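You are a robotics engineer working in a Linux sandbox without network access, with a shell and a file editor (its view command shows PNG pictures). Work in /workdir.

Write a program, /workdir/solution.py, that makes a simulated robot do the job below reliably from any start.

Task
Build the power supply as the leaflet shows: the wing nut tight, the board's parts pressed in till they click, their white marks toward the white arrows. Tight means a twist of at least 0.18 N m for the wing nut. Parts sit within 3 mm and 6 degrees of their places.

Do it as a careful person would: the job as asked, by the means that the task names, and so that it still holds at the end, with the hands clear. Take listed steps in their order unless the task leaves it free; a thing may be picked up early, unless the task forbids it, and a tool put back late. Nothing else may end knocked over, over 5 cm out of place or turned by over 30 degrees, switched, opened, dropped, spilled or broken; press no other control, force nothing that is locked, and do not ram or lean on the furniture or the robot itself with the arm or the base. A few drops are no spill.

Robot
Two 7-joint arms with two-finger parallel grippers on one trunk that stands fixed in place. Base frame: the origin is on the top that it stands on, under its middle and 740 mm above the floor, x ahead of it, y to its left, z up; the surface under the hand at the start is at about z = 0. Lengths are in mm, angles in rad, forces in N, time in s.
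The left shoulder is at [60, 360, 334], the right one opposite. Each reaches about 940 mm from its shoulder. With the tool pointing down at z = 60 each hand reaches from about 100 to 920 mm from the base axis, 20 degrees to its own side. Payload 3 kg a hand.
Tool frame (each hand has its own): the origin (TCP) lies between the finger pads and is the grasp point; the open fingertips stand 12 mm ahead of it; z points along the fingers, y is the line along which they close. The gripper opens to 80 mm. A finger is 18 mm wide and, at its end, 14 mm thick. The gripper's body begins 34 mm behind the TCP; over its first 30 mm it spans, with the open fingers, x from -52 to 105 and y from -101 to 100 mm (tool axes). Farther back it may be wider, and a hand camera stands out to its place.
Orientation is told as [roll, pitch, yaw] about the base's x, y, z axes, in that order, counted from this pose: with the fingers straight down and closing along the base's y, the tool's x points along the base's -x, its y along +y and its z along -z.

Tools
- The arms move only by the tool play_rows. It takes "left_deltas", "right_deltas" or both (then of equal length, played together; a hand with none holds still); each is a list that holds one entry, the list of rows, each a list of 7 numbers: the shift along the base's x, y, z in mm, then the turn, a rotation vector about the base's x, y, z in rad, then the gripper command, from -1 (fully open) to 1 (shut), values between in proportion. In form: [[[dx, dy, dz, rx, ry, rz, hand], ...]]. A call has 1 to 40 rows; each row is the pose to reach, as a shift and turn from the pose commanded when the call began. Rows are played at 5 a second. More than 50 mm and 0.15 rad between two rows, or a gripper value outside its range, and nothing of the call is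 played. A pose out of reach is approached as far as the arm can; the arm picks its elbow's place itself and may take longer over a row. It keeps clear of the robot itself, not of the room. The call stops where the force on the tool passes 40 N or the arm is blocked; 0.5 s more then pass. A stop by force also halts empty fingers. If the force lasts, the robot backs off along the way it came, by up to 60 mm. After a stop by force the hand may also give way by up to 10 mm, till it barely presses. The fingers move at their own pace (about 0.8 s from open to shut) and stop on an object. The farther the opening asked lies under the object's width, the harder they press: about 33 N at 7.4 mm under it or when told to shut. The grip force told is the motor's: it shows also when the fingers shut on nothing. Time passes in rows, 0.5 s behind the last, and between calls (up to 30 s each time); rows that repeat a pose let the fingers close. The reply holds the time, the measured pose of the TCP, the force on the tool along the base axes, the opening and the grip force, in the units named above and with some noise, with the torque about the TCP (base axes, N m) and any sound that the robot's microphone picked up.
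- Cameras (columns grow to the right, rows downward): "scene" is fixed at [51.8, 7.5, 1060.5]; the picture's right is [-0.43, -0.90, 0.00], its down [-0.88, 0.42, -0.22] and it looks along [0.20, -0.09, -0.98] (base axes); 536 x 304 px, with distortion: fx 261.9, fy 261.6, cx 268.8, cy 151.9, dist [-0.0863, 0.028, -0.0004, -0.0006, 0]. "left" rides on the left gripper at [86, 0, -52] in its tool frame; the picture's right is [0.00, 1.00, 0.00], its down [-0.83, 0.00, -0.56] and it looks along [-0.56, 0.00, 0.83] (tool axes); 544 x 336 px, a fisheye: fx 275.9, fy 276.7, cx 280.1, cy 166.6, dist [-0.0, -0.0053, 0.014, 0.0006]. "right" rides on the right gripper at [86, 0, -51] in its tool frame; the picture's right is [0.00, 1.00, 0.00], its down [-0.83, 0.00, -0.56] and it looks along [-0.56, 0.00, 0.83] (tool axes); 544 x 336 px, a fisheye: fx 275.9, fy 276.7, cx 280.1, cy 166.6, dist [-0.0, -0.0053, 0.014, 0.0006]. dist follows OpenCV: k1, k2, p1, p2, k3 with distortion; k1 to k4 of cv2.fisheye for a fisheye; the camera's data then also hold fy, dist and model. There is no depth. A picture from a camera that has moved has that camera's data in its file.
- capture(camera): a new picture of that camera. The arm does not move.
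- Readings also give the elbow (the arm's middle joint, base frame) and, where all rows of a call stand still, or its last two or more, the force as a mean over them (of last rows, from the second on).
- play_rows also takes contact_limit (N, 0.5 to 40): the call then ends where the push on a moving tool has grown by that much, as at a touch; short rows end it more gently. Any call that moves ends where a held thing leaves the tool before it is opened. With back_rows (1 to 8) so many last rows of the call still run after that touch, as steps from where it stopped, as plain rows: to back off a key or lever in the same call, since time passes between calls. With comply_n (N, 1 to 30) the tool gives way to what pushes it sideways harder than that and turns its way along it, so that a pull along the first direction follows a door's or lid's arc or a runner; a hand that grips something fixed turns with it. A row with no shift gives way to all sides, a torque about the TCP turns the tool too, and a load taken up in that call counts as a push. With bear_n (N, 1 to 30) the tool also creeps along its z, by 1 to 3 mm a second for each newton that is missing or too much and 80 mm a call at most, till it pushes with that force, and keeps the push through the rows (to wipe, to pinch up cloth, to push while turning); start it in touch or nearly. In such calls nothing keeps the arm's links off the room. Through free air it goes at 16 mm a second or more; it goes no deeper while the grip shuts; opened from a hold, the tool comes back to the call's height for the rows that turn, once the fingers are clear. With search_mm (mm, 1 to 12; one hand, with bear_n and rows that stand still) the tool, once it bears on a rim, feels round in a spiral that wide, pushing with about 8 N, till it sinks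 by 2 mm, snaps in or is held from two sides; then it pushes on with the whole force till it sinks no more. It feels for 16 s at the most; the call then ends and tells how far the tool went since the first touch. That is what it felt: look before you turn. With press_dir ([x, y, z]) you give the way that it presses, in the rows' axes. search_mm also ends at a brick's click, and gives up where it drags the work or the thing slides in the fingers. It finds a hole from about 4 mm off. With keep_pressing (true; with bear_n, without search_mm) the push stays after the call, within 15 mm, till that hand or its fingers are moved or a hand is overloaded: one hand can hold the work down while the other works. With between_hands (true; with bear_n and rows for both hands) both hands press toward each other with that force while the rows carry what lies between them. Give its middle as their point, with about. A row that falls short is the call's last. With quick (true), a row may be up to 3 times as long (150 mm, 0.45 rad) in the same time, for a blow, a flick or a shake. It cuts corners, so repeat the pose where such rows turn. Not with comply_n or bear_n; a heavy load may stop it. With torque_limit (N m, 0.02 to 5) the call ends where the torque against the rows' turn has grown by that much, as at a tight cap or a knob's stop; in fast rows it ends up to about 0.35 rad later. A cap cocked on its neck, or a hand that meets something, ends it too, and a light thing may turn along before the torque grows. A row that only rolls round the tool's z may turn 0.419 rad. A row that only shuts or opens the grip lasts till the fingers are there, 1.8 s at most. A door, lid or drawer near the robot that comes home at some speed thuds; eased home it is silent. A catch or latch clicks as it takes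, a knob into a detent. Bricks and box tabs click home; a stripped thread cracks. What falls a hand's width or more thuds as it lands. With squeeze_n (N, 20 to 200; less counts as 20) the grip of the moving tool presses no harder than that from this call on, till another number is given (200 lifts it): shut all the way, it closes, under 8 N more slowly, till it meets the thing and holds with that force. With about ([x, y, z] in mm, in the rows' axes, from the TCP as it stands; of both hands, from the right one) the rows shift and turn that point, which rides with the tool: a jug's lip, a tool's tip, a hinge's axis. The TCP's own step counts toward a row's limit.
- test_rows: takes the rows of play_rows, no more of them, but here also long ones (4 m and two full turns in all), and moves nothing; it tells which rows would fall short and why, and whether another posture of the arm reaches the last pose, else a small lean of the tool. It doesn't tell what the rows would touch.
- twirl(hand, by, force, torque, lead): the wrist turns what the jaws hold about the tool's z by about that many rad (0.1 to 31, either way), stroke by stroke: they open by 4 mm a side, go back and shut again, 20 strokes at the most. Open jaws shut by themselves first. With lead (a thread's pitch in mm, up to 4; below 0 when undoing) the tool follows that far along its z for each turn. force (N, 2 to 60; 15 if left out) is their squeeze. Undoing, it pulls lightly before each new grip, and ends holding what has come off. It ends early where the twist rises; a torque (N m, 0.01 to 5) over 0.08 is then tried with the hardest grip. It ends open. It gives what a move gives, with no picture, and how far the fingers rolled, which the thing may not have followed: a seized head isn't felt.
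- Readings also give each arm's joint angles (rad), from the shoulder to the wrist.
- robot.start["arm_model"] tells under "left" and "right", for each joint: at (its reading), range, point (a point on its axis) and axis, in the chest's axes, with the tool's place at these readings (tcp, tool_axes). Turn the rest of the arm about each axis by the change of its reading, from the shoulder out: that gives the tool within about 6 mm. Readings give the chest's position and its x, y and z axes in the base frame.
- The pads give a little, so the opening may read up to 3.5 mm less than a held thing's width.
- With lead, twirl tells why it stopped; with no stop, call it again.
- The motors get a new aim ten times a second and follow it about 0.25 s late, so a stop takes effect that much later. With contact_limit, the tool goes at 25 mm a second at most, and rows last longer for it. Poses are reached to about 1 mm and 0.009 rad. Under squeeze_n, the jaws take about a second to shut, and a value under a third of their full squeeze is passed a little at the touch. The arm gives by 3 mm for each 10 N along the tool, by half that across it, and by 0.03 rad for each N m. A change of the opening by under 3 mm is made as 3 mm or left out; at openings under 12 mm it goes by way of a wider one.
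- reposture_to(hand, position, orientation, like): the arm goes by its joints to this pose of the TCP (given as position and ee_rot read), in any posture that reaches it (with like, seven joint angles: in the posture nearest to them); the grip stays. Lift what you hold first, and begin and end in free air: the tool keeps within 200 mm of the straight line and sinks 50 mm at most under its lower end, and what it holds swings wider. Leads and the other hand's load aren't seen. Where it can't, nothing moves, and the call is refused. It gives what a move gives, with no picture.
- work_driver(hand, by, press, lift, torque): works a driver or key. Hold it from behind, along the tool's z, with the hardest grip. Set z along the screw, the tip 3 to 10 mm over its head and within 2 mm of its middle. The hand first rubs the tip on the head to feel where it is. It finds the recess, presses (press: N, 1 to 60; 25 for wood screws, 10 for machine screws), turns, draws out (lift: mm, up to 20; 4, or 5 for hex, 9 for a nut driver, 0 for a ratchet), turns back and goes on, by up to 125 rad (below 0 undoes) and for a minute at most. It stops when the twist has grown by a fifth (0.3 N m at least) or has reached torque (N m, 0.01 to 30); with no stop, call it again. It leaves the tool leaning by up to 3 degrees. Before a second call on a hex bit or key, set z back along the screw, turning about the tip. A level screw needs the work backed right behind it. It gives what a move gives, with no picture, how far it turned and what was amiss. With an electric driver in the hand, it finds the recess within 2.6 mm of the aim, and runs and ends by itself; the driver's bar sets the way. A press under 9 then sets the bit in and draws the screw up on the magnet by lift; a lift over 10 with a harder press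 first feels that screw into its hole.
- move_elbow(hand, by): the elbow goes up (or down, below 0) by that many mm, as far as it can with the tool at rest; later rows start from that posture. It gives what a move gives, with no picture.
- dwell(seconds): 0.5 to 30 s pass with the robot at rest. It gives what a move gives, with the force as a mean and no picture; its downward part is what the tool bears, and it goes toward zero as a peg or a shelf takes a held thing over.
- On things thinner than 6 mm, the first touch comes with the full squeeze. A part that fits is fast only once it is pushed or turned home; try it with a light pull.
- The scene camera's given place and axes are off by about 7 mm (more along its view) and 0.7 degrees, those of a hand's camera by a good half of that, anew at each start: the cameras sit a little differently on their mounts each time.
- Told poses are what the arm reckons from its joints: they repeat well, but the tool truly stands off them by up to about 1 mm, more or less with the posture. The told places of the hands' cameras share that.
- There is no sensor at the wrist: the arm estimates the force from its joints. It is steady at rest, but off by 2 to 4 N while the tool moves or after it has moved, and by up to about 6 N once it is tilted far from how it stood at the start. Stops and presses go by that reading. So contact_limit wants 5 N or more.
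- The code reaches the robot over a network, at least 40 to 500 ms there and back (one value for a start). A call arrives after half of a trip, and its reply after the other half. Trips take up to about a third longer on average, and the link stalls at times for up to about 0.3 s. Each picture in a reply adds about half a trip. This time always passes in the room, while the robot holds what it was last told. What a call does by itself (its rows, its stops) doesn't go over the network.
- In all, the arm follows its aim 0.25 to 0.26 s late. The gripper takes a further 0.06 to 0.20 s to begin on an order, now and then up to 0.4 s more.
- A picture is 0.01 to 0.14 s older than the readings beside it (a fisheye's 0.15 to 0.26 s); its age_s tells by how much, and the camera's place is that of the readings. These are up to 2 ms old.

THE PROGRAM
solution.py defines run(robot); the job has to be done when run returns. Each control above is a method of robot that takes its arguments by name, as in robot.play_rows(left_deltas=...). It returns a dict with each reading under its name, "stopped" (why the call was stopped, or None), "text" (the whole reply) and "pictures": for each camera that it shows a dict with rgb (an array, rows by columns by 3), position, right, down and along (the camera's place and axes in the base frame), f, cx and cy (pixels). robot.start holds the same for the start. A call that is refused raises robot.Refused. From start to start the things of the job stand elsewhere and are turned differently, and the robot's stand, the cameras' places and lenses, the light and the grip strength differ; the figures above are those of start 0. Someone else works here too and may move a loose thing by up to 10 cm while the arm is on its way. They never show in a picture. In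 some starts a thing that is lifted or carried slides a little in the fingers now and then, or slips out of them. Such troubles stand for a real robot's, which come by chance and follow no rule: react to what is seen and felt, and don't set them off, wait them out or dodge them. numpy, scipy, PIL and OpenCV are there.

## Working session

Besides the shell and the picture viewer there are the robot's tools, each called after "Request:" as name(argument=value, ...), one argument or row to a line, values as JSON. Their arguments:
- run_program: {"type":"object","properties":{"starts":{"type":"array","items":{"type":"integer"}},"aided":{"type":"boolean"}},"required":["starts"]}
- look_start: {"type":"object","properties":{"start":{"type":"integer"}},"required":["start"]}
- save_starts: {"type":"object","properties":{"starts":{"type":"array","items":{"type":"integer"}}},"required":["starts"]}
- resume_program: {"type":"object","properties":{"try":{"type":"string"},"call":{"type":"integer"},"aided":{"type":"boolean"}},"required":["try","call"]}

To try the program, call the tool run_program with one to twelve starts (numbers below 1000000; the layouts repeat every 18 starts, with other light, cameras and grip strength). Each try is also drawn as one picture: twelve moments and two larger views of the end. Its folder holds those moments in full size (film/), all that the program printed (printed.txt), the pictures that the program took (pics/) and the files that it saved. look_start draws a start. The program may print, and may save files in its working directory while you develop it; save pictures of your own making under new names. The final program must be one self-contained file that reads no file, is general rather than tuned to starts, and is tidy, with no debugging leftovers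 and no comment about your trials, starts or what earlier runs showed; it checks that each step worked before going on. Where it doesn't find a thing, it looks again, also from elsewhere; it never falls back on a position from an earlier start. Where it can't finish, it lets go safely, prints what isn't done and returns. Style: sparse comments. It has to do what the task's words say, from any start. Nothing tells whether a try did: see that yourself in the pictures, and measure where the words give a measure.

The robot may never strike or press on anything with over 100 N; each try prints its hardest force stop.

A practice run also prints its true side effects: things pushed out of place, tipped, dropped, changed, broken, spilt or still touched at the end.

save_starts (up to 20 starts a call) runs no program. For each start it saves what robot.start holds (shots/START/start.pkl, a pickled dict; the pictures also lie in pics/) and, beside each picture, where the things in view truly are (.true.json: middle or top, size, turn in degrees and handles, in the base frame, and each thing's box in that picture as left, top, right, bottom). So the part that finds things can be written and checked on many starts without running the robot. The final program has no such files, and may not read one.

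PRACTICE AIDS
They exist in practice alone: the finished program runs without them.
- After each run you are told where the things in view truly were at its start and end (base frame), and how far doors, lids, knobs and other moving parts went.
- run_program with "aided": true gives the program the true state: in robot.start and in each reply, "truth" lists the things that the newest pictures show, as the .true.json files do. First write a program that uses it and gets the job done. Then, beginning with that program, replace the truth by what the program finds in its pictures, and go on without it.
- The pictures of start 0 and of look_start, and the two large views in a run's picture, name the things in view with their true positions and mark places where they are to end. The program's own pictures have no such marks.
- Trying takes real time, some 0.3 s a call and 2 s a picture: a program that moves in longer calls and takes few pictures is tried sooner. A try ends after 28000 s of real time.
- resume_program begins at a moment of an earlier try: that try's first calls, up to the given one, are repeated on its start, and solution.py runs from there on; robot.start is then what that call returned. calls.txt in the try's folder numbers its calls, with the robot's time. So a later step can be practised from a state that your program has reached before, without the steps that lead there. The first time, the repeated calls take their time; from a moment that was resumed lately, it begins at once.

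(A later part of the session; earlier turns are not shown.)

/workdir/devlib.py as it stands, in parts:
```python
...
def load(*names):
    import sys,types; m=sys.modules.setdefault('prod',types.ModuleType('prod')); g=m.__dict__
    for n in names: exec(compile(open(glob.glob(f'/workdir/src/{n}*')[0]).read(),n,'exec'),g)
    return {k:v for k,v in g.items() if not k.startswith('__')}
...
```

```bash
cd /workdir && cat src/36_locate.py src/27_parts.py
```

```text
def set_down(shape, spot, spin):
    """The pose of a shape that rests on the bench at that spot, turned by `spin`."""
    return shift(spot[0], spot[1], -carry(spin, shape.corners)[:, 2].min()) @ spin


def underside(shape, place):
    return carry(place, shape.corners)[:, 2].min()


def refine(views, shape, place, spread, reaches=(5, 3, 2), background="mat", axes=np.eye(4)):
    """Fits the shape's edges, moving it along and turning it about the given axes.

    Blur makes things look a little larger or smaller, so their size is fitted too. The views of the first one's hand
    are trusted; those of the other hand may be a little offset."""
    pivot = pose(place[:3, 3], axes[:3, :3])
    within = inverse(pivot) @ place
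    mixed = any(view.hand != views[0].hand for view in views)

    def seen(numbers, view):
        offset = shift(*numbers[7:]) if view.hand != views[0].hand else np.eye(4)
        result = inverse(view.camera) @ offset @ pivot @ twist(numbers) @ within
        return shift(*result[:3, 3] * numbers[6]) @ result

    spread = (*spread, 0.8 / np.linalg.norm(np.ptp(shape.corners, axis=0))) + (0.7,) * 3 * mixed
    numbers, share = fit_edges(views, shape, seen, spread, reaches, background)
    return pivot @ twist(numbers) @ within, share


def best_places(views, kind, places, shifts, count, samples):
    """The most likely poses by colour, no two of them with the same outline: (score, pose)."""
    scores = sum(colour_scores(view, kind.shape, places, shifts, samples) for view in views) / len(views)
    found, shifts = [], np.broadcast_to(shifts, (*scores.shape, 3))
    same = np.array([*kind.alike, *kind.guises] + [turn("z", spin) for spin in FINE if not kind.pinches[0].yaws])[:, :3, :3]
    for k in np.argsort(-scores.max(1)):
        place = shift(*shifts[k, scores[k].argmax()]) @ places[k]
        if all(np.sum(place[:3, :3] @ same * other[:3, :3], (1, 2)).max() < 2.8 for _, other in found):
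            found.append((scores[k].max(), place))
        if len(found) == count:
            break
    return found


def best_guise(views, shape, place, guises, margin=0):
    """The pose, turned in itself so that the marks fit. The first guise is favoured by the margin."""
    places = [place @ guise for guise in guises]
    misfits = sum(pattern_misfits(view, shape, places) for view in views)
    misfits[0] -= margin
    return places[misfits.argmin()]


def read_marks(views, kind, place, margin=0):
    if len(kind.guises) > 1:
        place = best_guise(views, kind.shape, place, kind.guises, margin)
    if kind.spins is FINE:
        fitted = refine(views, kind.shape, place, (0.4, 0.4, 0.5, 0.005, 0.005, 0.15), (4, 3, 2), "other", place)[0]
        place = place @ turn("z", heading((inverse(place) @ fitted)[:, 0]))
    return place


def read_held_spin(view, kind, place):
    """The pose of a round part that is held from above, turned about its axis as its mark shows."""
    place = best_guise([view], kind.shape, place, [turn("z", spin) for spin in kind.spins])
    return refine([view], kind.shape, place, (0.3, 0.2, 1, 0.01, 0.02, 0.2), (5, 3, 2), "other", view.tool)[0]


def evidence(views, kind, place):
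    """The colour score of a part for each mm^2 of its outline: about 2 where it is, below 0 on the bare mat."""
    scores = [colour_scores(view, kind.shape, [place], samples=1500)[0, 0] for view in views]
    return np.mean(scores) / np.prod(np.sort(np.ptp(kind.shape.corners, axis=0)) ** (0.5, 0.5, 1))


ANY_TURN = [pose(axes=axes) for axes in Rotation.random(700, random_state=0).as_matrix()]


def settle(views, kind, place, flat, background):
    """Fits a part that lies flat, or leans anyhow. A wide fit that has followed a shadow is set aside."""
    axis, start = place[:3, 1 if kind is KINDS["fuse"] else 2], place
    rolls = abs(axis[2]) < 0.5 and not kind.pinches[0].yaws
    spread = (2, 2, 0.5, 0.15 if rolls else 0.005, 0.005, 0.15) if flat else (2, 2, 2, 0.2, 0.2, 0.2)
    for reaches in ((7, 5, 3), (4, 3, 2)):
        place = read_marks(views, kind, place)
        place = set_down(kind.shape, place[:2, 3], pose(axes=place[:3, :3])) if flat else place
        place, share = refine(views, kind.shape, place, spread, reaches, background, turn("z", heading(axis)))
        if reaches[0] > 4 and evidence(views, kind, place) < evidence(views, kind, start) - 0.7:
            place = start
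    return place, share


class Relief:
    """The heights of the things round a spot."""

    def __init__(self, things, spot):
        steps = np.arange(-90, 91, 2.0)
        self.corner = spot[:2] - 90
        points = grid(steps + spot[0], steps + spot[1], np.arange(0, 66, 2.0))
        solid = np.any([[shape.distance(place, row) < 0.5 for row in np.split(points, len(steps))] for shape, place in things], 0)
        self.heights = (points[:, 2] * solid.ravel()).reshape(len(steps), len(steps), -1).max(2)

    def lifts(self, shape, place, shifts=np.zeros((1, 3))):
        """How far the shape has to rise to rest on the things, for each shift of it."""
        rims = shape.ends[::len(shape.ends) // 90 + 1, 0]
        points = carry(place, np.vstack([rims * (share, share, 1) for share in (1, 0.65, 0.3)]))
        cells = np.clip(np.rint((points + shifts[:, None])[..., :2] / 2 - self.corner / 2), 0, len(self.heights) - 1).astype(int)
        return (self.heights[cells[..., 1], cells[..., 0]] - points[:, 2]).max(1)

    def perch(self, shape, places, shifts):
        """The places raised onto the things, and for each the shifts that follow their tops or sink a little into them."""
        lifts = np.array([self.lifts(shape, place, shifts) for place in places])
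        middles = np.median(lifts, 1)
        return ([shift(z=middle) @ place for middle, place in zip(middles, places)],
                np.hstack([shifts + (lifts - middles[:, None] + sink)[..., None] * UP for sink in (1, -3, -7)]))


def merit(views, kind, place, share):
    return share * max(evidence(views, kind, place) + 1, 0.01) ** 0.5


def locate(views, kind, spot, reach):
    """The pose of a part that lies or leans near the spot, on the mat or on other things; and the share of its edges found."""
    steps = np.linspace(-reach, reach, 11 + int(reach / 3))
    relief, found = views[0].behind and Relief(views[0].behind, spot), []
    for poses, count, flat, chance in ((resting_poses(kind, spot, kind.rests[:1]), 2, not relief, 1.0),
                                       (resting_poses(kind, spot, kind.rests[1:]), 2, not relief, 0.9),
                                       ([set_down(kind.shape, spot, spin) for spin in ANY_TURN], 5, False, 0.85)):
        shifts = grid(steps, steps, [0])
        if relief and poses:
            poses, shifts = relief.perch(kind.shape, poses, shifts)
        for _, place in best_places(views, kind, poses, shifts, count, 250) if poses else []:
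            place, share = settle(views, kind, place, flat, "other" if relief else "mat")
            odd = relief.lifts(kind.shape, place)[0] / 16 if relief else 0
            found.append(((chance if flat else 0.85) * merit(views, kind, place, share) / (1 + odd ** 2), share, place))
        if max(found, key=lambda fit: fit[0])[1] > 0.8 and not relief:
            break
    debug("locate", [(round(m, 2), round(s, 2), round(lean(p))) for m, s, p in found])
    _, share, place = max(found, key=lambda fit: fit[0])
    return place, share


def displacement(first, second):
    """How far a part has slid and swung, in mm at about its rim."""
    return np.linalg.norm(first[:3, 3] - second[:3, 3]) + np.degrees(np.arccos(min(first[:3, 2] @ second[:3, 2], 1))) / 3


def relocate_held(views, kind, place):
    """The pose of a part that may have slid or swung between the first view's pads, and the share of its edges found."""
    own = views[0]
    sight, closing = unit(place[:3, 3] - own.camera[:3, 3]), own.tool[:3, 1]
    shifts = np.outer(np.arange(-20, 20.1, 1.0), unit(np.cross(sight, closing)))
    places = [shift(*place[:3, 3] + sight * depth) @ twist(np.r_[0, 0, 0, closing * swing]) @ pose(axes=place[:3, :3])
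              for depth in np.arange(-16, 16.1, 4 / len(views)) for swing in np.radians(np.arange(-72, 73, 8))]
    scores = sum(colour_scores(view, kind.shape, places, shifts, 700)
                 / np.array([np.sum((each[:3, 3] - view.camera[:3, 3]) ** 2) for each in places])[:, None]
                 * np.sum((place[:3, 3] - view.camera[:3, 3]) ** 2) for view in views)
    starts = [shift(*shifts[scores[k].argmax()]) @ places[k] for k in np.argsort(-scores.max(1))[:6]]
    fits = [refine(views, kind.shape, start, (3, 0.3, 3, 0.01, 0.12, 0.005), (6, 4, 3, 2), "other", own.tool)
            for start in starts + [place]]
    return max(fits, key=lambda fit: fit[1] - 0.004 * displacement(fit[0], place))


# Each part's frame lies in its middle, with z up as it is fitted and its white mark toward -x.

def with_bore(shape, diameter, low, high, paint="hole"):
    return shape.mark(circle(0, 0, diameter / 2, 12), low, paint).mark(circle(0, 0, diameter / 2, 12), high, paint)


def seat_shape():
    return with_bore(Shape().rod(0, 0, 57.9, -8, -4.4, "black").rod(0, 0, 20.6, -4.4, 7.8, "black"), 6.5, -8, 7.8)


def toroid_shape():
    shape = Shape().rod(0, 0, 58.8, -6.2, 6.2, "yellow")
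    for half in (np.eye(4), turn("x", 180)):
        shape.rod(0, 0, 58.4, 6.2, 10.8, "copper", half, 0.97).rod(0, 0, 56.6, 10.8, 13.8, "copper", half, 0.875)
        shape.mark(circle(0, 0, 12.3), 13.8, "other", half)
    return shape


def disc_shape():
    return with_bore(Shape().rod(0, 0, 49.8, -1, 7.5, "grey").rod(0, 0, 19.7, -7.5, -1, "grey"), 6.4, -7.5, 7.5)


def nut_shape():
    shape = with_bore(Shape(3).rod(0, 0, 13.6, -8.4, 0.6, "brass"), 6.7, -8.4, 0.6, "other")
    wing = np.array([(5.8, -8.1), (11, -6.2), (17, 0.5), (16.8, 6.9), (12.2, 8.5), (5.8, 0.9)])
    return shape.prism(wing, -1.45, 1.45, "brass", SIDE).prism(wing * (-1, 1), -1.45, 1.45, "brass", SIDE)


def capacitor_shape():
    shape = Shape().rod(0, 0, 24.4, -23.2, 18.2, "blue").prism([(-11.4, 5), (-12.5, 0), (-11.4, -5)], -22, 16.2, "white")
    shape.mark(circle(0, 0, 11.4), 18.2, "black").mark(rectangle(-8.9, 0, 5.1, 9.1), 18.4, "white")
    return shape.box(0, 5.15, 4, 0.5, 18.2, 23.4, "steel").box(0, -5.15, 4, 0.5, 18.2, 23.4, "steel")


def card_shape():
    shape = Shape().box(0, 0, 1.7, 43.8, -13.4, 21, "red").box(0, 0, 1.7, 35.7, -20.6, -13.4, "brass")
    shape.mark(rectangle(0, 16.5, 14, 8), -0.95, "white", SIDE)
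    return shape.box(-3, -12.6, 4.4, 8.5, -8.5, 0.5, "blue").box(-2.1, 7.5, 2.6, 18.7, -6.5, 0.5, "black")


def sink_shape():
    shape = Shape().box(0, 0, 9.1, 29.8, -15, 15, "black")
    for y in np.linspace(-14.2, 14.2, 7):
        shape.box(0, y, 20.8, 1.6, -15, 15, "black")
    return shape.mark(rectangle(0, 0, 5.1, 10.8), -15, "hole").mark(rectangle(0, 0, 5.1, 10.8), 15, "hole")


def fuse_shape():
    shape = Shape().rod(0, 0, 9.7, -9.6, 9.6, "white", FRONT)
    return shape.rod(0, 0, 10.2, 9.6, 19.1, "steel", FRONT).rod(0, 0, 10.2, -19.1, -9.6, "steel", FRONT)


def relay_shape():
    shape = Shape().box(0, 0, 27.5, 27.5, -7.8, 17.9, "orange")
    shape.mark(rectangle(0, 13.5, 14.2, 8), -13.9, "white", SIDE).mark(rectangle(-10.6, 0, 6.3, 14.2), 18, "white")
    for blade in ((8.6, 0, 1, 6.1), (-8.1, 0, 6.1, 1), (0, 8.6, 6.1, 1), (0, -8.6, 6.1, 1)):
        shape.box(*blade, -17.9, -7.8, "brass")
    return shape


def knob_shape():
    shape = Shape().rod(0, 0, 23.7, -9.6, 8, "black").rod(0, 0, 23.7, 8, 9.7, "black", taper=0.9)
    shape.mark(circle(0, 0, 3.4, 12), -9.6, "hole")
    return shape.box(-6.65, 0, 11.6, 3, 9.4, 9.95, "white").box(-11.8, 0, 1.2, 3, -6.1, 9.7, "white")


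def plug_shape():
    shape = Shape().box(0, 0, 14.6, 23.5, -3.3, 12.9, "green").box(-5.9, 0, 3.3, 10, 10.9, 13.2, "white")
    shape.prism([(3.9, -10.3), (3.9, 10.3), (-1.3, 10.3), (-3.9, 7.7), (-3.9, -7.7), (-1.3, -10.3)], -12.9, -3.3, "green")
    for y in (-7.6, 0, 7.6):
        shape.mark(rectangle(y, 4.3, 4.2, 5.8), 7.4, "black", SIDE).mark(circle(1.3, y, 2.5, 12), 13, "steel")
    return shape


@dataclass(eq=False)
class Pinch:
    """Opposite faces to close on. `yaws` turn the closing line about the z of `frame`; a cylinder has none."""
    yaws: tuple
    width: float
    breadth: float
    low: float
    high: float
    frame: np.ndarray = field(default_factory=pose)


def by_ends(length, breadth, height, middle=0.0):
    return Pinch(ACROSS_Y, length, breadth, -height, height, shift(z=middle) @ ON_EDGE)


@dataclass(eq=False)
class Kind:
    shape: Shape
    bulk: Shape
    rests: list             # ways to lie on the bench, the usual one first
    pinches: list
    seated: float           # height of its middle when it is home
    travel: float           # from its first touch to home
    spins: tuple = (0,)     # turns about z that change only its marks
    ends: tuple = (np.eye(4),)      # the same, end for end
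    alike: tuple = (np.eye(4),)     # turns that change nothing that shows
    round: bool = False
    most_lean: float = 0    # of the hand that fits it
    mark_seen: float = -2   # a held part's mark shows if the cosine of its angle from the hand's camera is over this

    @cached_property
    def guises(self):
        return [end @ turn("z", spin) for end in self.ends for spin in self.spins]


ALL_ROUND, FINE, SQUARE = (), tuple(range(0, 360, 10)), (0, 90, 180, 270)
ACROSS_X, ACROSS_Y = (90, 270), (0, 180)
UPRIGHT, INVERTED, ON_BACK, ON_FACE, ON_EDGE = np.eye(4), turn("x", 180), turn("y", -90), turn("y", 90), turn("x", 90)
HALF_TURNS = (np.eye(4), turn("z", 180))
KINDS = {
    "seat": Kind(seat_shape(), Shape().rod(0, 0, 57.5, -8, -4.4).rod(0, 0, 20.4, -4.4, 7.8),
                 [UPRIGHT, INVERTED @ turn("y", 28)],
                 [Pinch(ALL_ROUND, 20.4, 0, -4, 7.8), Pinch(ALL_ROUND, 57.5, 0, -8, -4.4)], 15.5, 51.5, round=True),
    "toroid": Kind(toroid_shape(), Shape().rod(0, 0, 58, -14, 14), [UPRIGHT, ON_FACE],
                   [Pinch(ALL_ROUND, 58, 0, -7, 7)], 25.6, 47.4, alike=(UPRIGHT, INVERTED), round=True),
    "disc": Kind(disc_shape(), Shape().rod(0, 0, 50, -1.5, 7.5).rod(0, 0, 19.7, -7.5, -1.5), [UPRIGHT, INVERTED],
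                 [Pinch(ALL_ROUND, 50, 0, -1.5, 7.5)], 41.5, 25, round=True),
    "nut": Kind(nut_shape(), nut_shape(), [ON_FACE, UPRIGHT, INVERTED, *(ON_FACE @ turn("z", roll) for roll in (-11, 11))],
                [Pinch(ACROSS_X, 13.4, 0, -8.4, 0.6), Pinch((0, 180, 11, 191, -11, 169), 34.2, 0, 0.5, 7),
                 by_ends(12, 4, 5, -2.4)], 57.4, 10, alike=HALF_TURNS, round=True),
    "capacitor": Kind(capacitor_shape(), Shape().rod(0, 0, 24, -23.2, 18.4).box(0, 0, 4, 11, 18.4, 23.5), [ON_FACE, UPRIGHT],
                      [Pinch(ALL_ROUND, 24, 0, -23, 18), by_ends(46.6, 3, 5)], 40, 9.6, spins=FINE,
                      ends=(UPRIGHT, shift(z=-4.8) @ INVERTED), mark_seen=0.2),
    "card": Kind(card_shape(), Shape().box(0, 0, 1.7, 44, -21, 21).box(-3, 0, 4.5, 34, -9, 7), [UPRIGHT, ON_FACE, ON_BACK],
                 [Pinch(ACROSS_X, 1.7, 20, 8, 21), Pinch(ACROSS_Y, 44, 0.8, -13, 21)], 41.1, 7.2, spins=(0, 180), most_lean=20),
    "sink": Kind(sink_shape(), Shape().box(0, 0, 21, 30, -15, 15), [ON_FACE, UPRIGHT, ON_EDGE],
                 [Pinch(ACROSS_X, 21, 15, -15, 15), Pinch(ACROSS_Y, 30, 10, -15, 15), by_ends(30, 10, 14)], 31, 19.7,
                 alike=HALF_TURNS + (INVERTED, turn("y", 180))),
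    "fuse": Kind(fuse_shape(), Shape().rod(0, 0, 10, -19, 19, "other", FRONT), [UPRIGHT],
                 [Pinch(ACROSS_X, 10, 9.5, 0, 0), Pinch(ACROSS_Y, 38.2, 3, -3, 3)], 29.6, 6, alike=HALF_TURNS),
    "relay": Kind(relay_shape(), Shape().box(0, 0, 27.5, 27.5, -8, 18).box(0, 0, 22, 18, -18, -8), [ON_FACE, UPRIGHT, INVERTED],
                  [Pinch(SQUARE, 27.5, 13, -7.8, 17.9), by_ends(35.8, 8, 8)], 35.5, 10.1, spins=SQUARE),
    "knob": Kind(knob_shape(), Shape().rod(0, 0, 23.5, -9.6, 9.8), [UPRIGHT, ON_FACE, INVERTED],
                 [Pinch(ALL_ROUND, 23.5, 0, -9.6, 9.3), by_ends(19.2, 8, 8)], 35.3, 13.2, spins=FINE,
                 ends=(UPRIGHT, INVERTED), mark_seen=-0.3),
    "plug": Kind(plug_shape(), Shape().box(0, 0, 14.6, 23.5, -3.3, 13.2).box(0, 0, 7.8, 20.6, -13, -3.3),
                 [ON_FACE, ON_EDGE, INVERTED],
                 [Pinch(ACROSS_X, 14.6, 11, -3.3, 12.9), Pinch(ACROSS_Y, 23.5, 7, -3.3, 12.9),
                  Pinch(ACROSS_Y, 20.6, 2.5, -12.9, -3.3), by_ends(26, 3.5, 10)], 31, 8.7, spins=(0, 180)),
}
STEPS = [("seat", "stud"), ("toroid", "stud"), ("disc", "stud"), ("nut", "stud"), ("capacitor", "C1"), ("capacitor", "C2"),
         ("card", "card"), ("sink", "sink"), ("fuse", "fuse"), ("relay", "relay"), ("knob", "knob"), ("plug", "plug")]
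```

```bash
cd /workdir && cat src/30_view.py && cat show.py tmp/idx.py tmp/sp.py
```

```text
# ---------------------------------------------------------------- pictures and fitting

class View:
    """A hand camera's picture. `tool` is the hand's pose, `mount` the camera's pose on the hand."""

    def __init__(self, picture, hand, tool, mount, opening, balance=1.0):
        self.rgb = (picture["rgb"] * balance).astype(np.float32)
        self.glaring = picture["rgb"] > 248
        self.focal = np.array([picture["f"], picture["fy"]])
        self.centre = np.array([picture["cx"], picture["cy"]])
        self.bend = np.r_[np.asarray(picture["dist"])[::-1], 1.0]
        self.hand, self.tool, self.mount, self.opening = hand, tool, mount, opening
        self.hiding, self.behind = [], []

    @property
    def camera(self):
        return self.tool @ self.mount

    def coarse(self, values):
        """A picture of what `values` gives for every other pixel."""
        height, width = self.rgb.shape[:2]
        found = values(grid(np.arange(1, width, 2.0), np.arange(1, height, 2.0)))
        return found.reshape(height // 2, -1).astype(np.uint8).repeat(2, 0).repeat(2, 1)

    def free_pixels(self, obstacles):
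        """True inside the picture's rim, where none of the obstacles shows."""
        free = self.coarse(lambda pixels: self.inside(pixels) & np.isinf(cast(obstacles, self.rays(pixels))[0]))
        return cv2.erode(free, np.ones((5, 5)))

    @cached_property
    def odds(self):
        """The paints' odds against what is known to lie behind, blank at the rim and where the own hand shows."""
        odds = paint_odds(self)
        if self.behind:
            things = [(shape, inverse(self.camera) @ place) for shape, place in self.behind]
            known = self.coarse(lambda pixels: cast(things, self.rays(pixels))[1])
            odds = odds - np.max([np.maximum(odds[paint], 0) * cv2.dilate(np.uint8(known == paint), np.ones((3, 3)))
                                  for paint in np.unique(known)], 0)
        return odds * self.free_pixels(self.obstacles()[:3])

    def project(self, points):
        across = np.hypot(points[..., 0], points[..., 1]) + 1e-9
        angle = np.minimum(np.arctan2(across, points[..., 2]), 1.5)
        scale = angle * np.polyval(self.bend, angle ** 2) / across
        return points[..., :2] * scale[..., None] * self.focal + self.centre

    def rays(self, pixels):
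        flat = (pixels - self.centre) / self.focal
        bent = angle = np.linalg.norm(flat, axis=-1) + 1e-9
        for _ in range(6):
            angle = bent / np.polyval(self.bend, angle ** 2)
        return np.concatenate([flat * (np.sin(angle) / bent)[..., None], np.cos(angle)[..., None]], -1)

    def pixels(self, points):
        return self.project(carry(inverse(self.camera), points))

    def inside(self, pixels, border=3):
        size = np.array(self.rgb.shape[1::-1])
        within = np.all((pixels > border) & (pixels < size - 1 - border), -1)
        return within & (np.linalg.norm(pixels - self.centre, axis=-1) < 1.05 * self.focal[0])

    def obstacles(self):
        """The own hand and other known things in the way, in the camera's frame."""
        own = hand_shapes(self.opening, inverse(self.mount), PAD_SEEN)[:2] + [(PALM_SEEN, inverse(self.mount))]
        return own + [(shape, inverse(self.camera) @ place) for shape, place in self.hiding]


def sample(image, pixels):
    flat = pixels.reshape(len(pixels), -1, 2).astype(np.float32)
    values = cv2.remap(image, flat[..., 0], flat[..., 1], cv2.INTER_CUBIC, borderMode=cv2.BORDER_REPLICATE)
    return values.reshape(pixels.shape[:-1] + image.shape[2:])


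class Edges:
    """The edge pieces of a shape that a view should show, with the contrast found across each."""

    STEP = 0.5

    def __init__(self, view, shape, place, reach, background):
        ends = carry(place, shape.ends)
        middle = ends.mean(1)
        facing = np.einsum("nfk,nk->nf", shape.faces @ place[:3, :3].T, unit(middle)) < 0
        pixels = view.project(ends)
        along = pixels[:, 1] - pixels[:, 0]
        length = np.linalg.norm(along, axis=1)
        shown = np.where(shape.smooth, facing[:, 0] != facing[:, 1], facing.any(1))
        index = np.flatnonzero(shown & (length > 1) & view.inside(view.project(middle), reach + 2))
        spot, across = view.project(middle[index]), unit(along[index]) @ [[0, 1], [-1, 0]]
        probes = view.rays(spot + np.array([0, -0.9, 0.9])[:, None, None] * across).reshape(-1, 3)
        found = cast([(shape, place)] + view.obstacles(), probes, background)
        depth, paint, normal, owner = (a.reshape((3, len(index)) + a.shape[1:]) for a in found)
        distance = np.linalg.norm(middle[index], axis=1)
        hidden = (depth[0] < distance - 0.7) | ((owner > 0) & (depth < distance)).any(0)
        same = paint[1] == paint[2]
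        crease = np.sum(normal[1] * normal[2], 1) < 0.85
        keep = ~hidden & (~same | crease) & (owner[1:] == 0).any(0)
        self.view, self.index = view, index[keep]
        self.points = shape.ends[self.index].mean(1)
        self.spot, self.across, self.outline = spot[keep], across[keep], ~same[keep]
        self.weight = np.minimum(length[self.index] / 6, 1) * np.where(self.outline, 1, 0.5)
        self.offsets = np.arange(-reach, reach + 0.1, self.STEP)
        self.contrast = np.zeros((0, len(self.offsets)))
        if len(self.index):
            self.measure(along[self.index], paint[1, keep], paint[2, keep])

    def measure(self, along, before, after):
        steps = np.r_[self.offsets[0] - np.array([2, 1]) * self.STEP, self.offsets,
                      self.offsets[-1] + np.array([1, 2]) * self.STEP]
        grid = (self.spot[:, None, None] + self.across[:, None, None] * steps[:, None, None]
                + along[:, None, None] * np.linspace(-0.4, 0.4, 5)[:, None])
        profile = sample(self.view.rgb, grid).mean(2)
        slope = (profile[:, 4:] - profile[:, :-4] + profile[:, 3:-1] - profile[:, 1:-3]) / (6 * self.STEP)
        expected = COLOURS[after] - COLOURS[before]
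        signed = (np.linalg.norm(expected, axis=1) > 85) & ~SHADE_UNKNOWN[before] & ~SHADE_UNKNOWN[after]
        size = np.linalg.norm(slope, axis=2)
        matching = np.maximum(np.einsum("nsk,nk->ns", slope, unit(expected)), 0.25 * size)
        self.contrast = np.where(signed[:, None], matching, size)
        self.clear = self.contrast / (self.contrast + 2.5 + 0.05 * profile[:, 2:-2].mean(2))

    def expected(self, place):
        return np.sum((self.view.project(carry(place, self.points)) - self.spot) * self.across, 1)

    def strength(self, offsets):
        """How clearly the edges show, for rows of offsets."""
        cells = np.clip((offsets - self.offsets[0]) / self.STEP + 0.5, 0, len(self.offsets) - 1).astype(int)
        return self.clear[np.arange(len(self.index)), cells] ** 2 @ self.weight

    def nearest(self, expected, width):
        """Offset and trust of the best peak of contrast near each expected offset."""
        left, middle, right = self.contrast[:, :-2], self.contrast[:, 1:-1], self.contrast[:, 2:]
        peaks = self.offsets[1:-1] + self.STEP * np.clip(
            0.5 * (right - left) / np.maximum(2 * middle - left - right, 1e-6), -1, 1)
        merit = self.clear[:, 1:-1] ** 2 * ((middle >= left) & (middle > right))
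        merit = merit * np.exp(-0.5 * ((peaks - expected[:, None]) / width) ** 2)
        rows, best = np.arange(len(peaks)), merit.argmax(1)
        return peaks[rows, best], merit[rows, best]


def fit_edges(views, shape, locate, spread, reaches=(6, 3, 2), background="mat"):
    """Finds the numbers for which locate(numbers, view), the shape's pose in each camera, suits the pictures.

    The numbers start at zero and are expected within `spread`. Also gives the share of edges that were found.
    """
    spread = np.asarray(spread, float)
    numbers, share = np.zeros(len(spread)), 0.0
    for reach in reaches:
        sets = [Edges(view, shape, locate(numbers, view), reach + 1, background) for view in views]
        sets = [edges for edges in sets if len(edges.index)]
        if not sets:
            return numbers, 0.0

        def offsets(values):
            return [edges.expected(locate(values, edges.view)) for edges in sets]

        origin, base = numbers / spread, np.concatenate(offsets(numbers))
        slopes = np.array([np.concatenate(offsets(numbers + step * 1e-3)) - base
                           for step in np.diag(spread)]).T * 1e3
        cuts = np.cumsum([len(edges.index) for edges in sets])[:-1]
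        weight = np.concatenate([edges.weight for edges in sets])

        def merits(trials):
            moved = np.split(base + (trials - origin) @ slopes.T, cuts, 1)
            return sum(edges.strength(at) for edges, at in zip(sets, moved)) - PRIOR * np.sum(trials ** 2, 1)

        def converge(scaled, first_width):
            for width in np.geomspace(first_width, max(0.25 * reach, 0.6), 6):
                now = base + slopes @ (scaled - origin)
                found, trust = np.hstack([edges.nearest(at, width) for edges, at in zip(sets, np.split(now, cuts))])
                weighted = slopes.T * (trust * weight / (0.7 * width) ** 2)
                scaled = scaled + np.linalg.solve(weighted @ slopes + np.eye(len(spread)), weighted @ (found - now) - scaled)
            return scaled, trust

        fits = [converge(origin, 0.7 * reach)]
        if reach == reaches[0]:
            trials = origin + SCATTER[:, :len(spread)]
            for scale in (0.5, 0.25):
                trials = np.resize(trials[np.argsort(-merits(trials))[:12]], trials.shape) + scale * SCATTER[:, :len(spread)]
            fits.append(converge(trials[merits(trials).argmax()], 1.2))
        scaled, trust = max(fits, key=lambda fit: merits(fit[0][None]))
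        numbers = scaled * spread
        outline = weight * np.concatenate([edges.outline for edges in sets])
        share = np.sum(np.minimum(trust / 0.3, 1) * outline) / (np.sum(outline) + 3)
    return numbers, share


PRIOR, SCATTER = 0.4, np.random.default_rng(0).normal(size=(500, 10))
import sys; sys.path.insert(0,'/workdir')
from devlib import *
def crop(e,size=300,span=75,draw=True):
    v=logview(e,balance=e['balance']); hi=HANDS.index(e['hand']); name=e['tag'].split()[-1]; P=None
    for k in (hi,1-hi):
        if P is None and e['load'][k]: name=e['load'][k][0]; P=(v.tool if k==hi else e['tools'][k][0])@e['load'][k][1]
    if P is None:
        C=[p if p is not None else e['board']@f for n,p,f in e['parts'] if n==name and (p is not None or f is not None)]
        axis=lambda P:-unit(carry(inverse(v.camera),P[:3,3]))[2]
        P=min(C,key=axis) if C else v.tool
    S=inverse(v.camera)@P
    box=grid(*[[-span/2,span/2]]*2,[0])@S[:3,:3]
    return overlay(v,KINDS[name].shape,S,pad=0,box=box,size=size,draw=draw,gain=1.2)
if __name__=='__main__':
    L=pickle.load(open(f'runs/{sys.argv[1]}/log.pkl','rb')); pat=sys.argv[2].split(',')
    span=float(sys.argv[3]) if len(sys.argv)>3 else 75
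    I=[i for i,e in enumerate(L) if any(p in e['tag'] or p==str(i) for p in pat)]
    if span==0: mont([cv2.rotate(L[i]['pic']['rgb'][...,::-1],cv2.ROTATE_180) for i in I],'tmp/a.png',2 if len(I)<9 else 3,1 if len(I)<9 else .75,labels=[f"{i} {L[i]['tag']}" for i in I])
    else: mont([crop(L[i],280,span) for i in I],'tmp/a.png',4,labels=[f"{i} {L[i]['tag']} {L[i]['hand'][0]}" for i in I])
import pickle,sys
L=pickle.load(open(f'runs/{sys.argv[1]}/log.pkl','rb'))
I=[str(i) for i,e in enumerate(L) if sys.argv[2] in e['tag']]
print(','.join(eval('I['+sys.argv[3]+']')))
exec(open('tmp/bench.py').read())
import multiprocessing as mp
def spin_of(views,k,P):
    angles=np.arange(-12,12.1,2); m=sum(pattern_misfits(v,k.shape,[P@turn('z',a) for a in angles]) for v in views)
    return P@turn('z',angles[m.argmin()])
def one(x):
    s,i,e,n,P,t=x; v=V(e); k=KINDS[n]; out=[]
    for a in (-20,7,20):
        Q=P@turn('z',a); E=lambda Q:round((heading(Q[:,0])-t['yaw']-90+180)%360-180,1)
        Q,sh=refine([v],k.shape,Q,(.3,.2,1.5,.01,.03,.003),(6,3,2),'other',v.tool)
        Q=best_guise([v],k.shape,Q,[turn('z',b) for b in FINE]); e1=E(Q)
        Q,sh=refine([v],k.shape,Q,(.3,.2,1,.01,.02,.2),(5,3,2),'other',v.tool); e2=E(Q)
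        e3=E(spin_of([v],k,Q))
        out.append((e1,e2,e3))
    return s,i,n,round(heading((inverse(v.tool)@P)[:,0])),round(sh,2),np.array(out).T,Q
if __name__=='__main__':
    X=[];cnt={}
    for x in upright_held():
        key=(x[0],x[3],round(x[5]['yaw'],-1),x[2]['hand']); cnt[key]=cnt.get(key,0)+1
        if cnt[key]<2: X.append(x)
    with mp.Pool(2) as pool: R=pool.map(one,X,1)
    A=np.abs([r[5] for r in R]); print('median',np.median(A,(0,2)),'over 4:',(A>4).sum((0,2)),'over 8',(A>8).sum((0,2)))
    for r in sorted([r for r in R if np.abs(r[5][1:]).max()>3.5],key=lambda r:(r[2],abs(r[3]))): print(*r[:5],*r[5])
    pickle.dump((X,R),open('tmp/sp.pkl','wb'))
```

```bash
cd /workdir && python - <<'E'
import pickle
L=pickle.load(open('runs/030_start30/log.pkl','rb'))
for i,e in enumerate(L):
    if 'capac' in e['tag']: print(i,e['tag'],e['hand'],end=' | ')
E
cat tmp/bench.py; cat src/15_debug.py
```

```text
75 inspect capacitor right | 76 inspect capacitor right | 77 pick capacitor right | 78 pick capacitor right | 79 pick capacitor right | 88 inspect capacitor right | 89 inspect capacitor right | 90 inspect capacitor right | 91 inspect capacitor right | 92 pick capacitor right | 93 pick capacitor right | 94 pick capacitor right | 95 pick capacitor right | 96 handover capacitor right | 97 examine capacitor right | 98 examine capacitor left | 99 handover capacitor right | 100 handover capacitor left | 101 handover capacitor left | 102 handover capacitor left | 103 handover capacitor left | 104 examine capacitor left | 105 examine capacitor right | 106 fit capacitor left | 107 fit capacitor left | 108 fit capacitor left | 109 inspect capacitor left | 110 inspect capacitor left | 111 inspect capacitor right | 112 inspect capacitor right | 113 pick capacitor right |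 114 pick capacitor right | 115 pick capacitor right | 116 pick capacitor right | 117 handover capacitor right | 118 handover capacitor left | 119 handover capacitor left | 120 handover capacitor left | 121 handover capacitor left | 122 fit capacitor left | 123 fit capacitor left | 124 fit capacitor left | import sys; sys.path.insert(0,'/workdir')
from devlib import *
import prod; prod.debug=lambda *a:None
def hiding_of(e,name,place):
    th=[(BOARD_BULK,e['board']),(LEAFLET_BULK,e['fixed'][0])]+[(HOLDER_BULK,e['fixed'][1])]*(e['fixed'][1] is not None)
    for n,p,f in e['parts']:
        p=p if f is None else e['board']@f
        if p is not None and (n!=name or np.linalg.norm(p[:3,3]-place[:3,3])>35): th.append((KINDS[n].bulk,p))
    return th
def true_of(e,name,near):
    T=[t for t in e['truth'] if t['name'].split()[-1]=={'toroid':'transformer'}.get(name,name)]
    return min(T,key=lambda t:np.linalg.norm(near-t['centre'])) if T else None
def V(e,hiding=()):
    v=logview(e,balance=e['balance']); v.hiding=list(hiding); return v
def picks(pat):
    for d in sorted(glob.glob(f'runs/{pat}*')):
        L=pickle.load(open(d+'/log.pkl','rb'))
        for i,e in enumerate(L[:-3]):
            if e['tag'].startswith('pick') and L[i-1]['tag'].startswith('inspect'):
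                name=e['tag'].split()[1]; seq=[x for x in L[i:i+3] if x['tag']==e['tag'] and not any(x['load'])]
                place=min([p for n,p,f in e['parts'] if n==name and p is not None],key=lambda p:np.linalg.norm(p[:3,3]-e['tool'][:3,3]))
                t=true_of(e,name,place[:3,3])
                if t is None or np.linalg.norm(place[:3,3]-t['centre'])>5: continue
                yield d.split('start')[1],i,name,place,t,seq,[x for x in L[i-2:i] if x['tag'].startswith('inspect')]
def upright_held(pats=('027','018')):
    for d in sum([sorted(glob.glob(f'runs/{p}*')) for p in pats],[]):
        L=pickle.load(open(d+'/log.pkl','rb'))
        for i,e in enumerate(L):
            l=e['load'][HANDS.index(e['hand'])]
            if l and l[0] in('knob','capacitor') and e['tag'][0] in 'fp' and L[i-1]['tag'][:3]!='fit':
                P=e['tool']@l[1]; t=true_of(e,l[0],P[:3,3])
                if t and t['tilt']<8 and lean(P)<10:
                    yield d[-9:].replace('_start','/'),i,e,l[0],P@turn('z',t['yaw']+90-heading(P[:,0])),t
import pickle, time, traceback
np.set_printoptions(precision=2, suppress=True, linewidth=170)
LOG = []
TAG = [""]
np.set_printoptions(legacy="1.25")
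DBG = open("dbg.txt", "w") if __name__ not in ("prod",) else None
def debug(*a):
    print("  .", *[round(float(x), 2) if isinstance(x, (float, np.floating)) else x for x in a], flush=True, file=DBG)
def record(view, picture, cell, shot):
    LOG.append(dict(tag=TAG[0], pic=picture, hand=view.hand, tool=view.tool, mount=view.mount, opening=view.opening, joints=cell.arms[HANDS.index(view.hand)].joints, told=cell.arms[HANDS.index(view.hand)].tool, truth=cell.reply.get("truth"), time=cell.reply["time"], balance=cell.arms[HANDS.index(view.hand)].balance, board=getattr(cell, "board", None), load=[a.load and (a.load.part.name, a.load.held) for a in cell.arms], tools=[(a.tool, a.opening) for a in cell.arms], parts=[(p.name, p.place, p.fitted) for p in cell.parts], fixed=(cell.leaflet, cell.holder)))
    TRUTH[:] = LOG[-1]["truth"] = shot.get("truth") or []
def save_log():
    pickle.dump(LOG, open("log.pkl", "wb"))
TRUTH = []
def truly(part, place):
    name = {"toroid": "transformer"}.get(part.name, part.name)
    near = [(place[:3, 3] - t["centre"], t.get("yaw"), t.get("tilt")) for t in TRUTH if t["name"].split()[-1] == name]
    return min(near, key=lambda n: np.linalg.norm(n[0])) if near else None
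def degs(frame):
    return untwist(frame) * [1, 1, 1, 57.3, 57.3, 57.3]
def said(cell):
    return [l[:150] for l in cell.reply["text"].splitlines() if not l.startswith(("left", "right", "time", "chest", "head", "truth"))][:4]
```

```bash
cd /workdir && python show.py 030_start30 103,104,105,106,107,108,109,110 70
```

```text
(no output)
```

View /workdir/tmp/a.png

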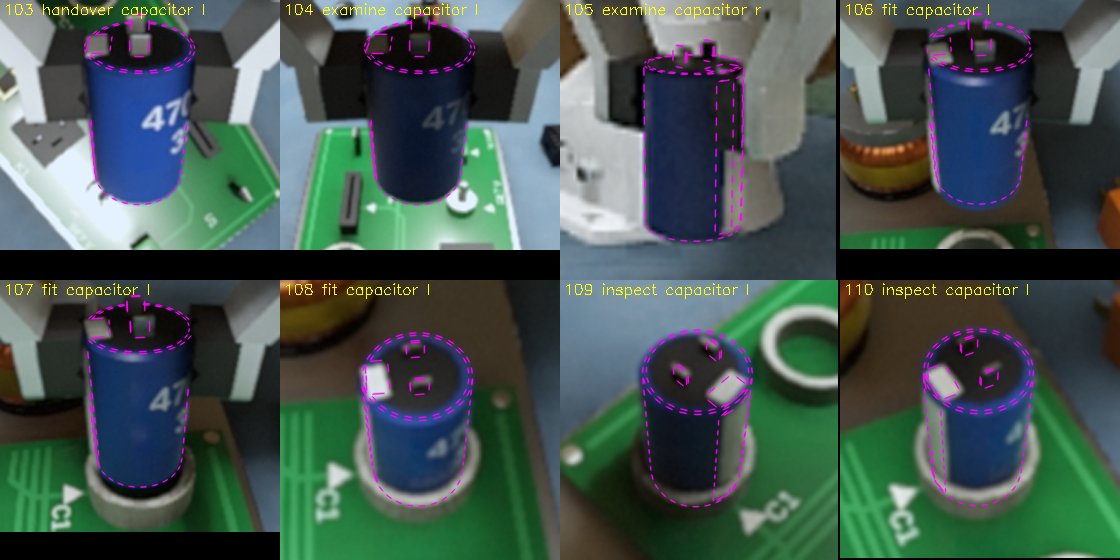

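```bash
cd /workdir && for d in runs/029_* runs/030_*; do echo -n "$d: "; awk '/== /{name=$3} /spin (True|False)/{s=$3" "$4} /fitted/{ if (name=="capacitor"||name=="knob") {n=split($0,a,"\\)"); printf "%s[%s] %s | ", substr(name,1,1), s, a[n-1]}}' $d/dbg.txt; echo; done; sed -n 1,200p src/60_bench.py | grep -n "def finals" -A28; cat src/45_grasp.py | sed -n 1,70p
```

```text
runs/029_start19: c[True -0.55] , -92.0, 0 | c[True -0.98] , -89.0, 0 | k[True 0.06] , -88.0, 0 | 
runs/029_start26: c[True -0.69] , -89.0, 0 | c[True -0.77] , -92.0, 0 | k[True -0.47] , -92.0, 0 | 
runs/029_start27: c[True -0.6] , -87.0, 0 | c[True -0.6] , -88.0, 0 | k[True -0.84] , -89.0, 0 | 
runs/029_start32: c[True -0.87] , -91.0, 0 | c[True -0.85] , -91.0, 0 | k[True -0.57] , -89.0, 0 | 
runs/030_start18: c[True -0.71] , -92.0, 0 | c[True -0.98] , -90.0, 0 | k[True -0.49] , -88.0, 0 | 
runs/030_start20: c[True -0.89] , -92.0, 0 | c[False 0.48] , -89.0, 0 | k[True -0.48] , -89.0, 0 | 
runs/030_start21: c[True -0.87] , -89.0, 0 | c[True -0.86] , -91.0, 0 | k[True -0.85] , -91.0, 0 | 
runs/030_start22: c[False 0.02] , -92.0, 0 | c[True -0.61] , -89.0, 0 | k[True -0.48] , -90.0, 0 | 
runs/030_start23: c[True -0.8] , -91.0, 0 | c[True -0.86] , -91.0, 0 | k[True -0.48] , -90.0, 0 | 
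runs/030_start24: c[True -1.0] , -91.0, 0 | c[False -0.03] , -91.0, 0 | k[True -0.99] , -90.0, 0 | 
runs/030_start25: c[True -0.8] , -88.0, 0 | c[True -0.5] , -87.0, 0 | k[True -1.0] , -89.0, 0 | 
runs/030_start28: 
runs/030_start29: c[True -0.87] , -91.0, 0 | c[True -0.85] , -91.0, 0 | 
runs/030_start30: c[False -0.07] , -82.0, 0 | c[False -0.07] , -82.0, 0 | c[True -0.85] , -90.0, 0 | k[True -1.0] , -90.0, 0 | 
runs/030_start31: c[True -1.0] , -89.0, 0 | c[True -0.85] , -91.0, 0 | 
runs/030_start33: c[True -0.86] , -90.0, 0 | c[True -0.84] , -90.0, 0 | k[True -0.51] , -88.0, 0 | 
140:    def finals(self, part, start):
141-        """The grasps in which the part can be put home. They cost more if it is crowded there or they hide the mark."""
142-        kind, rooms, found = part.kind, {}, []
143-
144-        def room_at(tool, width):
145-            key = (width, *np.round(tool[:3].ravel(), 2) + 0.0)
146-            if key not in rooms:
147-                rooms[key] = self.room_at_home(part, tool, width, 1.5)[0]
148-            return rooms[key]
149-
150-        for end_up in [UPRIGHT, INVERTED][:1 + any(turned[2, 2] < 0 for turned in part.alike)]:
151-            for grasp in grasps(kind, shift(z=kind.seated) @ end_up, (0, 180, 20, -20), kind.most_lean + 1, start):
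152-                if grasp.cost < 5 and fits_round(kind, grasp) and (part.name != "nut" or grasp.way[0] == 0):
153-                    best = 0
154-                    for home in self.homes(part, inverse(grasp.tool)):
155-                        best = best if best > 5 else max(best, room_at(home @ grasp.tool, grasp.width))
156-                    if best > 1.3:
157-                        hidden = np.clip(5 * (kind.mark_seen + 0.4 + grasp.tool[0, 0]), 0, 3)
158-                        cost = grasp.cost + crowding(best) + hidden + 2 * (grasp.way[2] % 180 > 0)
159-                        found.append(Grasp(grasp.tool, grasp.width, cost, grasp.way))
160-        return sorted(found, key=lambda grasp: grasp.cost)
161-
162-    def approach(self, part, grasp):
163-        """The cost and the opening with which the hand gets to a grasp of a loose part; None if it cannot."""
164-        tool, things = part.place @ grasp.tool, self.things(part) + FIXTURES
165-        if not fits_round(part.kind, grasp):
166-            return None
167-        options = []
168-        for play, cost in ((13, 0), (7, 0.5)):

# ---------------------------------------------------------------- grasps

class Field:
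    """Distances to a shape, in a table."""

    def __init__(self, shape, step):
        self.low, self.step = shape.corners.min(0) - 12, step
        xs, ys, zs = (np.arange(low, high + 12 + step, step) for low, high in zip(self.low, shape.corners.max(0)))
        self.table = np.array([shape.distance(np.eye(4), grid([x], ys, zs)).reshape(len(ys), -1) for x in xs], np.float32)

    def distance(self, points):
        cells = np.clip(((points - self.low) / self.step + 0.5).astype(int), 0, np.array(self.table.shape) - 1)
        return self.table[cells[..., 0], cells[..., 1], cells[..., 2]]


PALM_FIELD, FINGER_FIELD = Field(PALM, 2.0), Field(FINGER, 0.5)


def hand_distance(points, opening):
    """How far points, given in the tool's frame, are from the hand."""
    mirrored = points.copy()
    mirrored[..., 1] = np.abs(points[..., 1]) - opening / 2
    return np.minimum(PALM_FIELD.distance(points), FINGER_FIELD.distance(mirrored))


@cache
def hand_points(opening):
    points = np.vstack([carry(place, shape.ends[:, 0]) for shape, place in hand_shapes(opening)])
    return points[np.unique(np.rint(points / 2), axis=0, return_index=True)[1]]


def hand_room(tool, opening, things):
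    """The gap between the hand and the nearest of the things, up to 10 mm."""
    points, room = carry(tool, hand_points(round(opening, 1))), 10.0
    for shape, place in things:
        if shape.distance(place, carry(tool, [(0, 0, -70)]))[0] < 170:
            theirs = carry(inverse(tool) @ place, shape.ends[:, 0])
            room = min(room, shape.distance(place, points).min(), hand_distance(theirs, opening).min())
    return room


@dataclass(eq=False)
class Grasp:
    tool: np.ndarray        # in the part's frame
    width: float
    cost: float
    way: tuple              # which pinch, yaw and tilt
    squared: object = None  # the grasp that it becomes if the jaws turn the part as they close


@cache
def pinch_table(pinch, tilt):
    """Levels on the part's axis and depths in the jaws for a pinch, with costs. Long contacts cost little."""
    breadth, low, high = pinch.breadth, pinch.low, pinch.high
    face = grid(np.linspace(-breadth, breadth, 1 + 2 * int(breadth)), [0], np.linspace(low, high, 1 + 2 * int(high - low)))
    spots = (grid(np.arange(low - 9, high + 9, 0.5 if high - low < 15 else 1.5), [3]) if tilt % 180 == 0
             else grid(np.arange(low - 6, high + 6.1, 2.0), np.arange(1.5, 11.6, 1.0)))
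    rows = []
    for level, depth in spots:
        touch = carry(inverse(shift(z=level) @ turn("y", tilt) @ DOWN @ shift(z=3 - depth)), face)[:, ::2]
        touch = touch[np.all(np.abs(touch) < 8.6, 1)]
        if len(touch) > 2:
            span, margin = np.sqrt(12 * touch.var(0).sum()), 9 - np.abs(touch.mean(0)).max()
            rows.append((level, depth, (max(15 - span, 0) / 7) ** 2 + (max(8 - margin, 0) / 4) ** 2))
    return np.array(sorted(rows, key=lambda row: row[2])).reshape(-1, 3)


def grasps(kind, place, tilts, most_lean, start=0):
    """The pinches of a part at that place that come from above and clear the bench, cheapest first.
```

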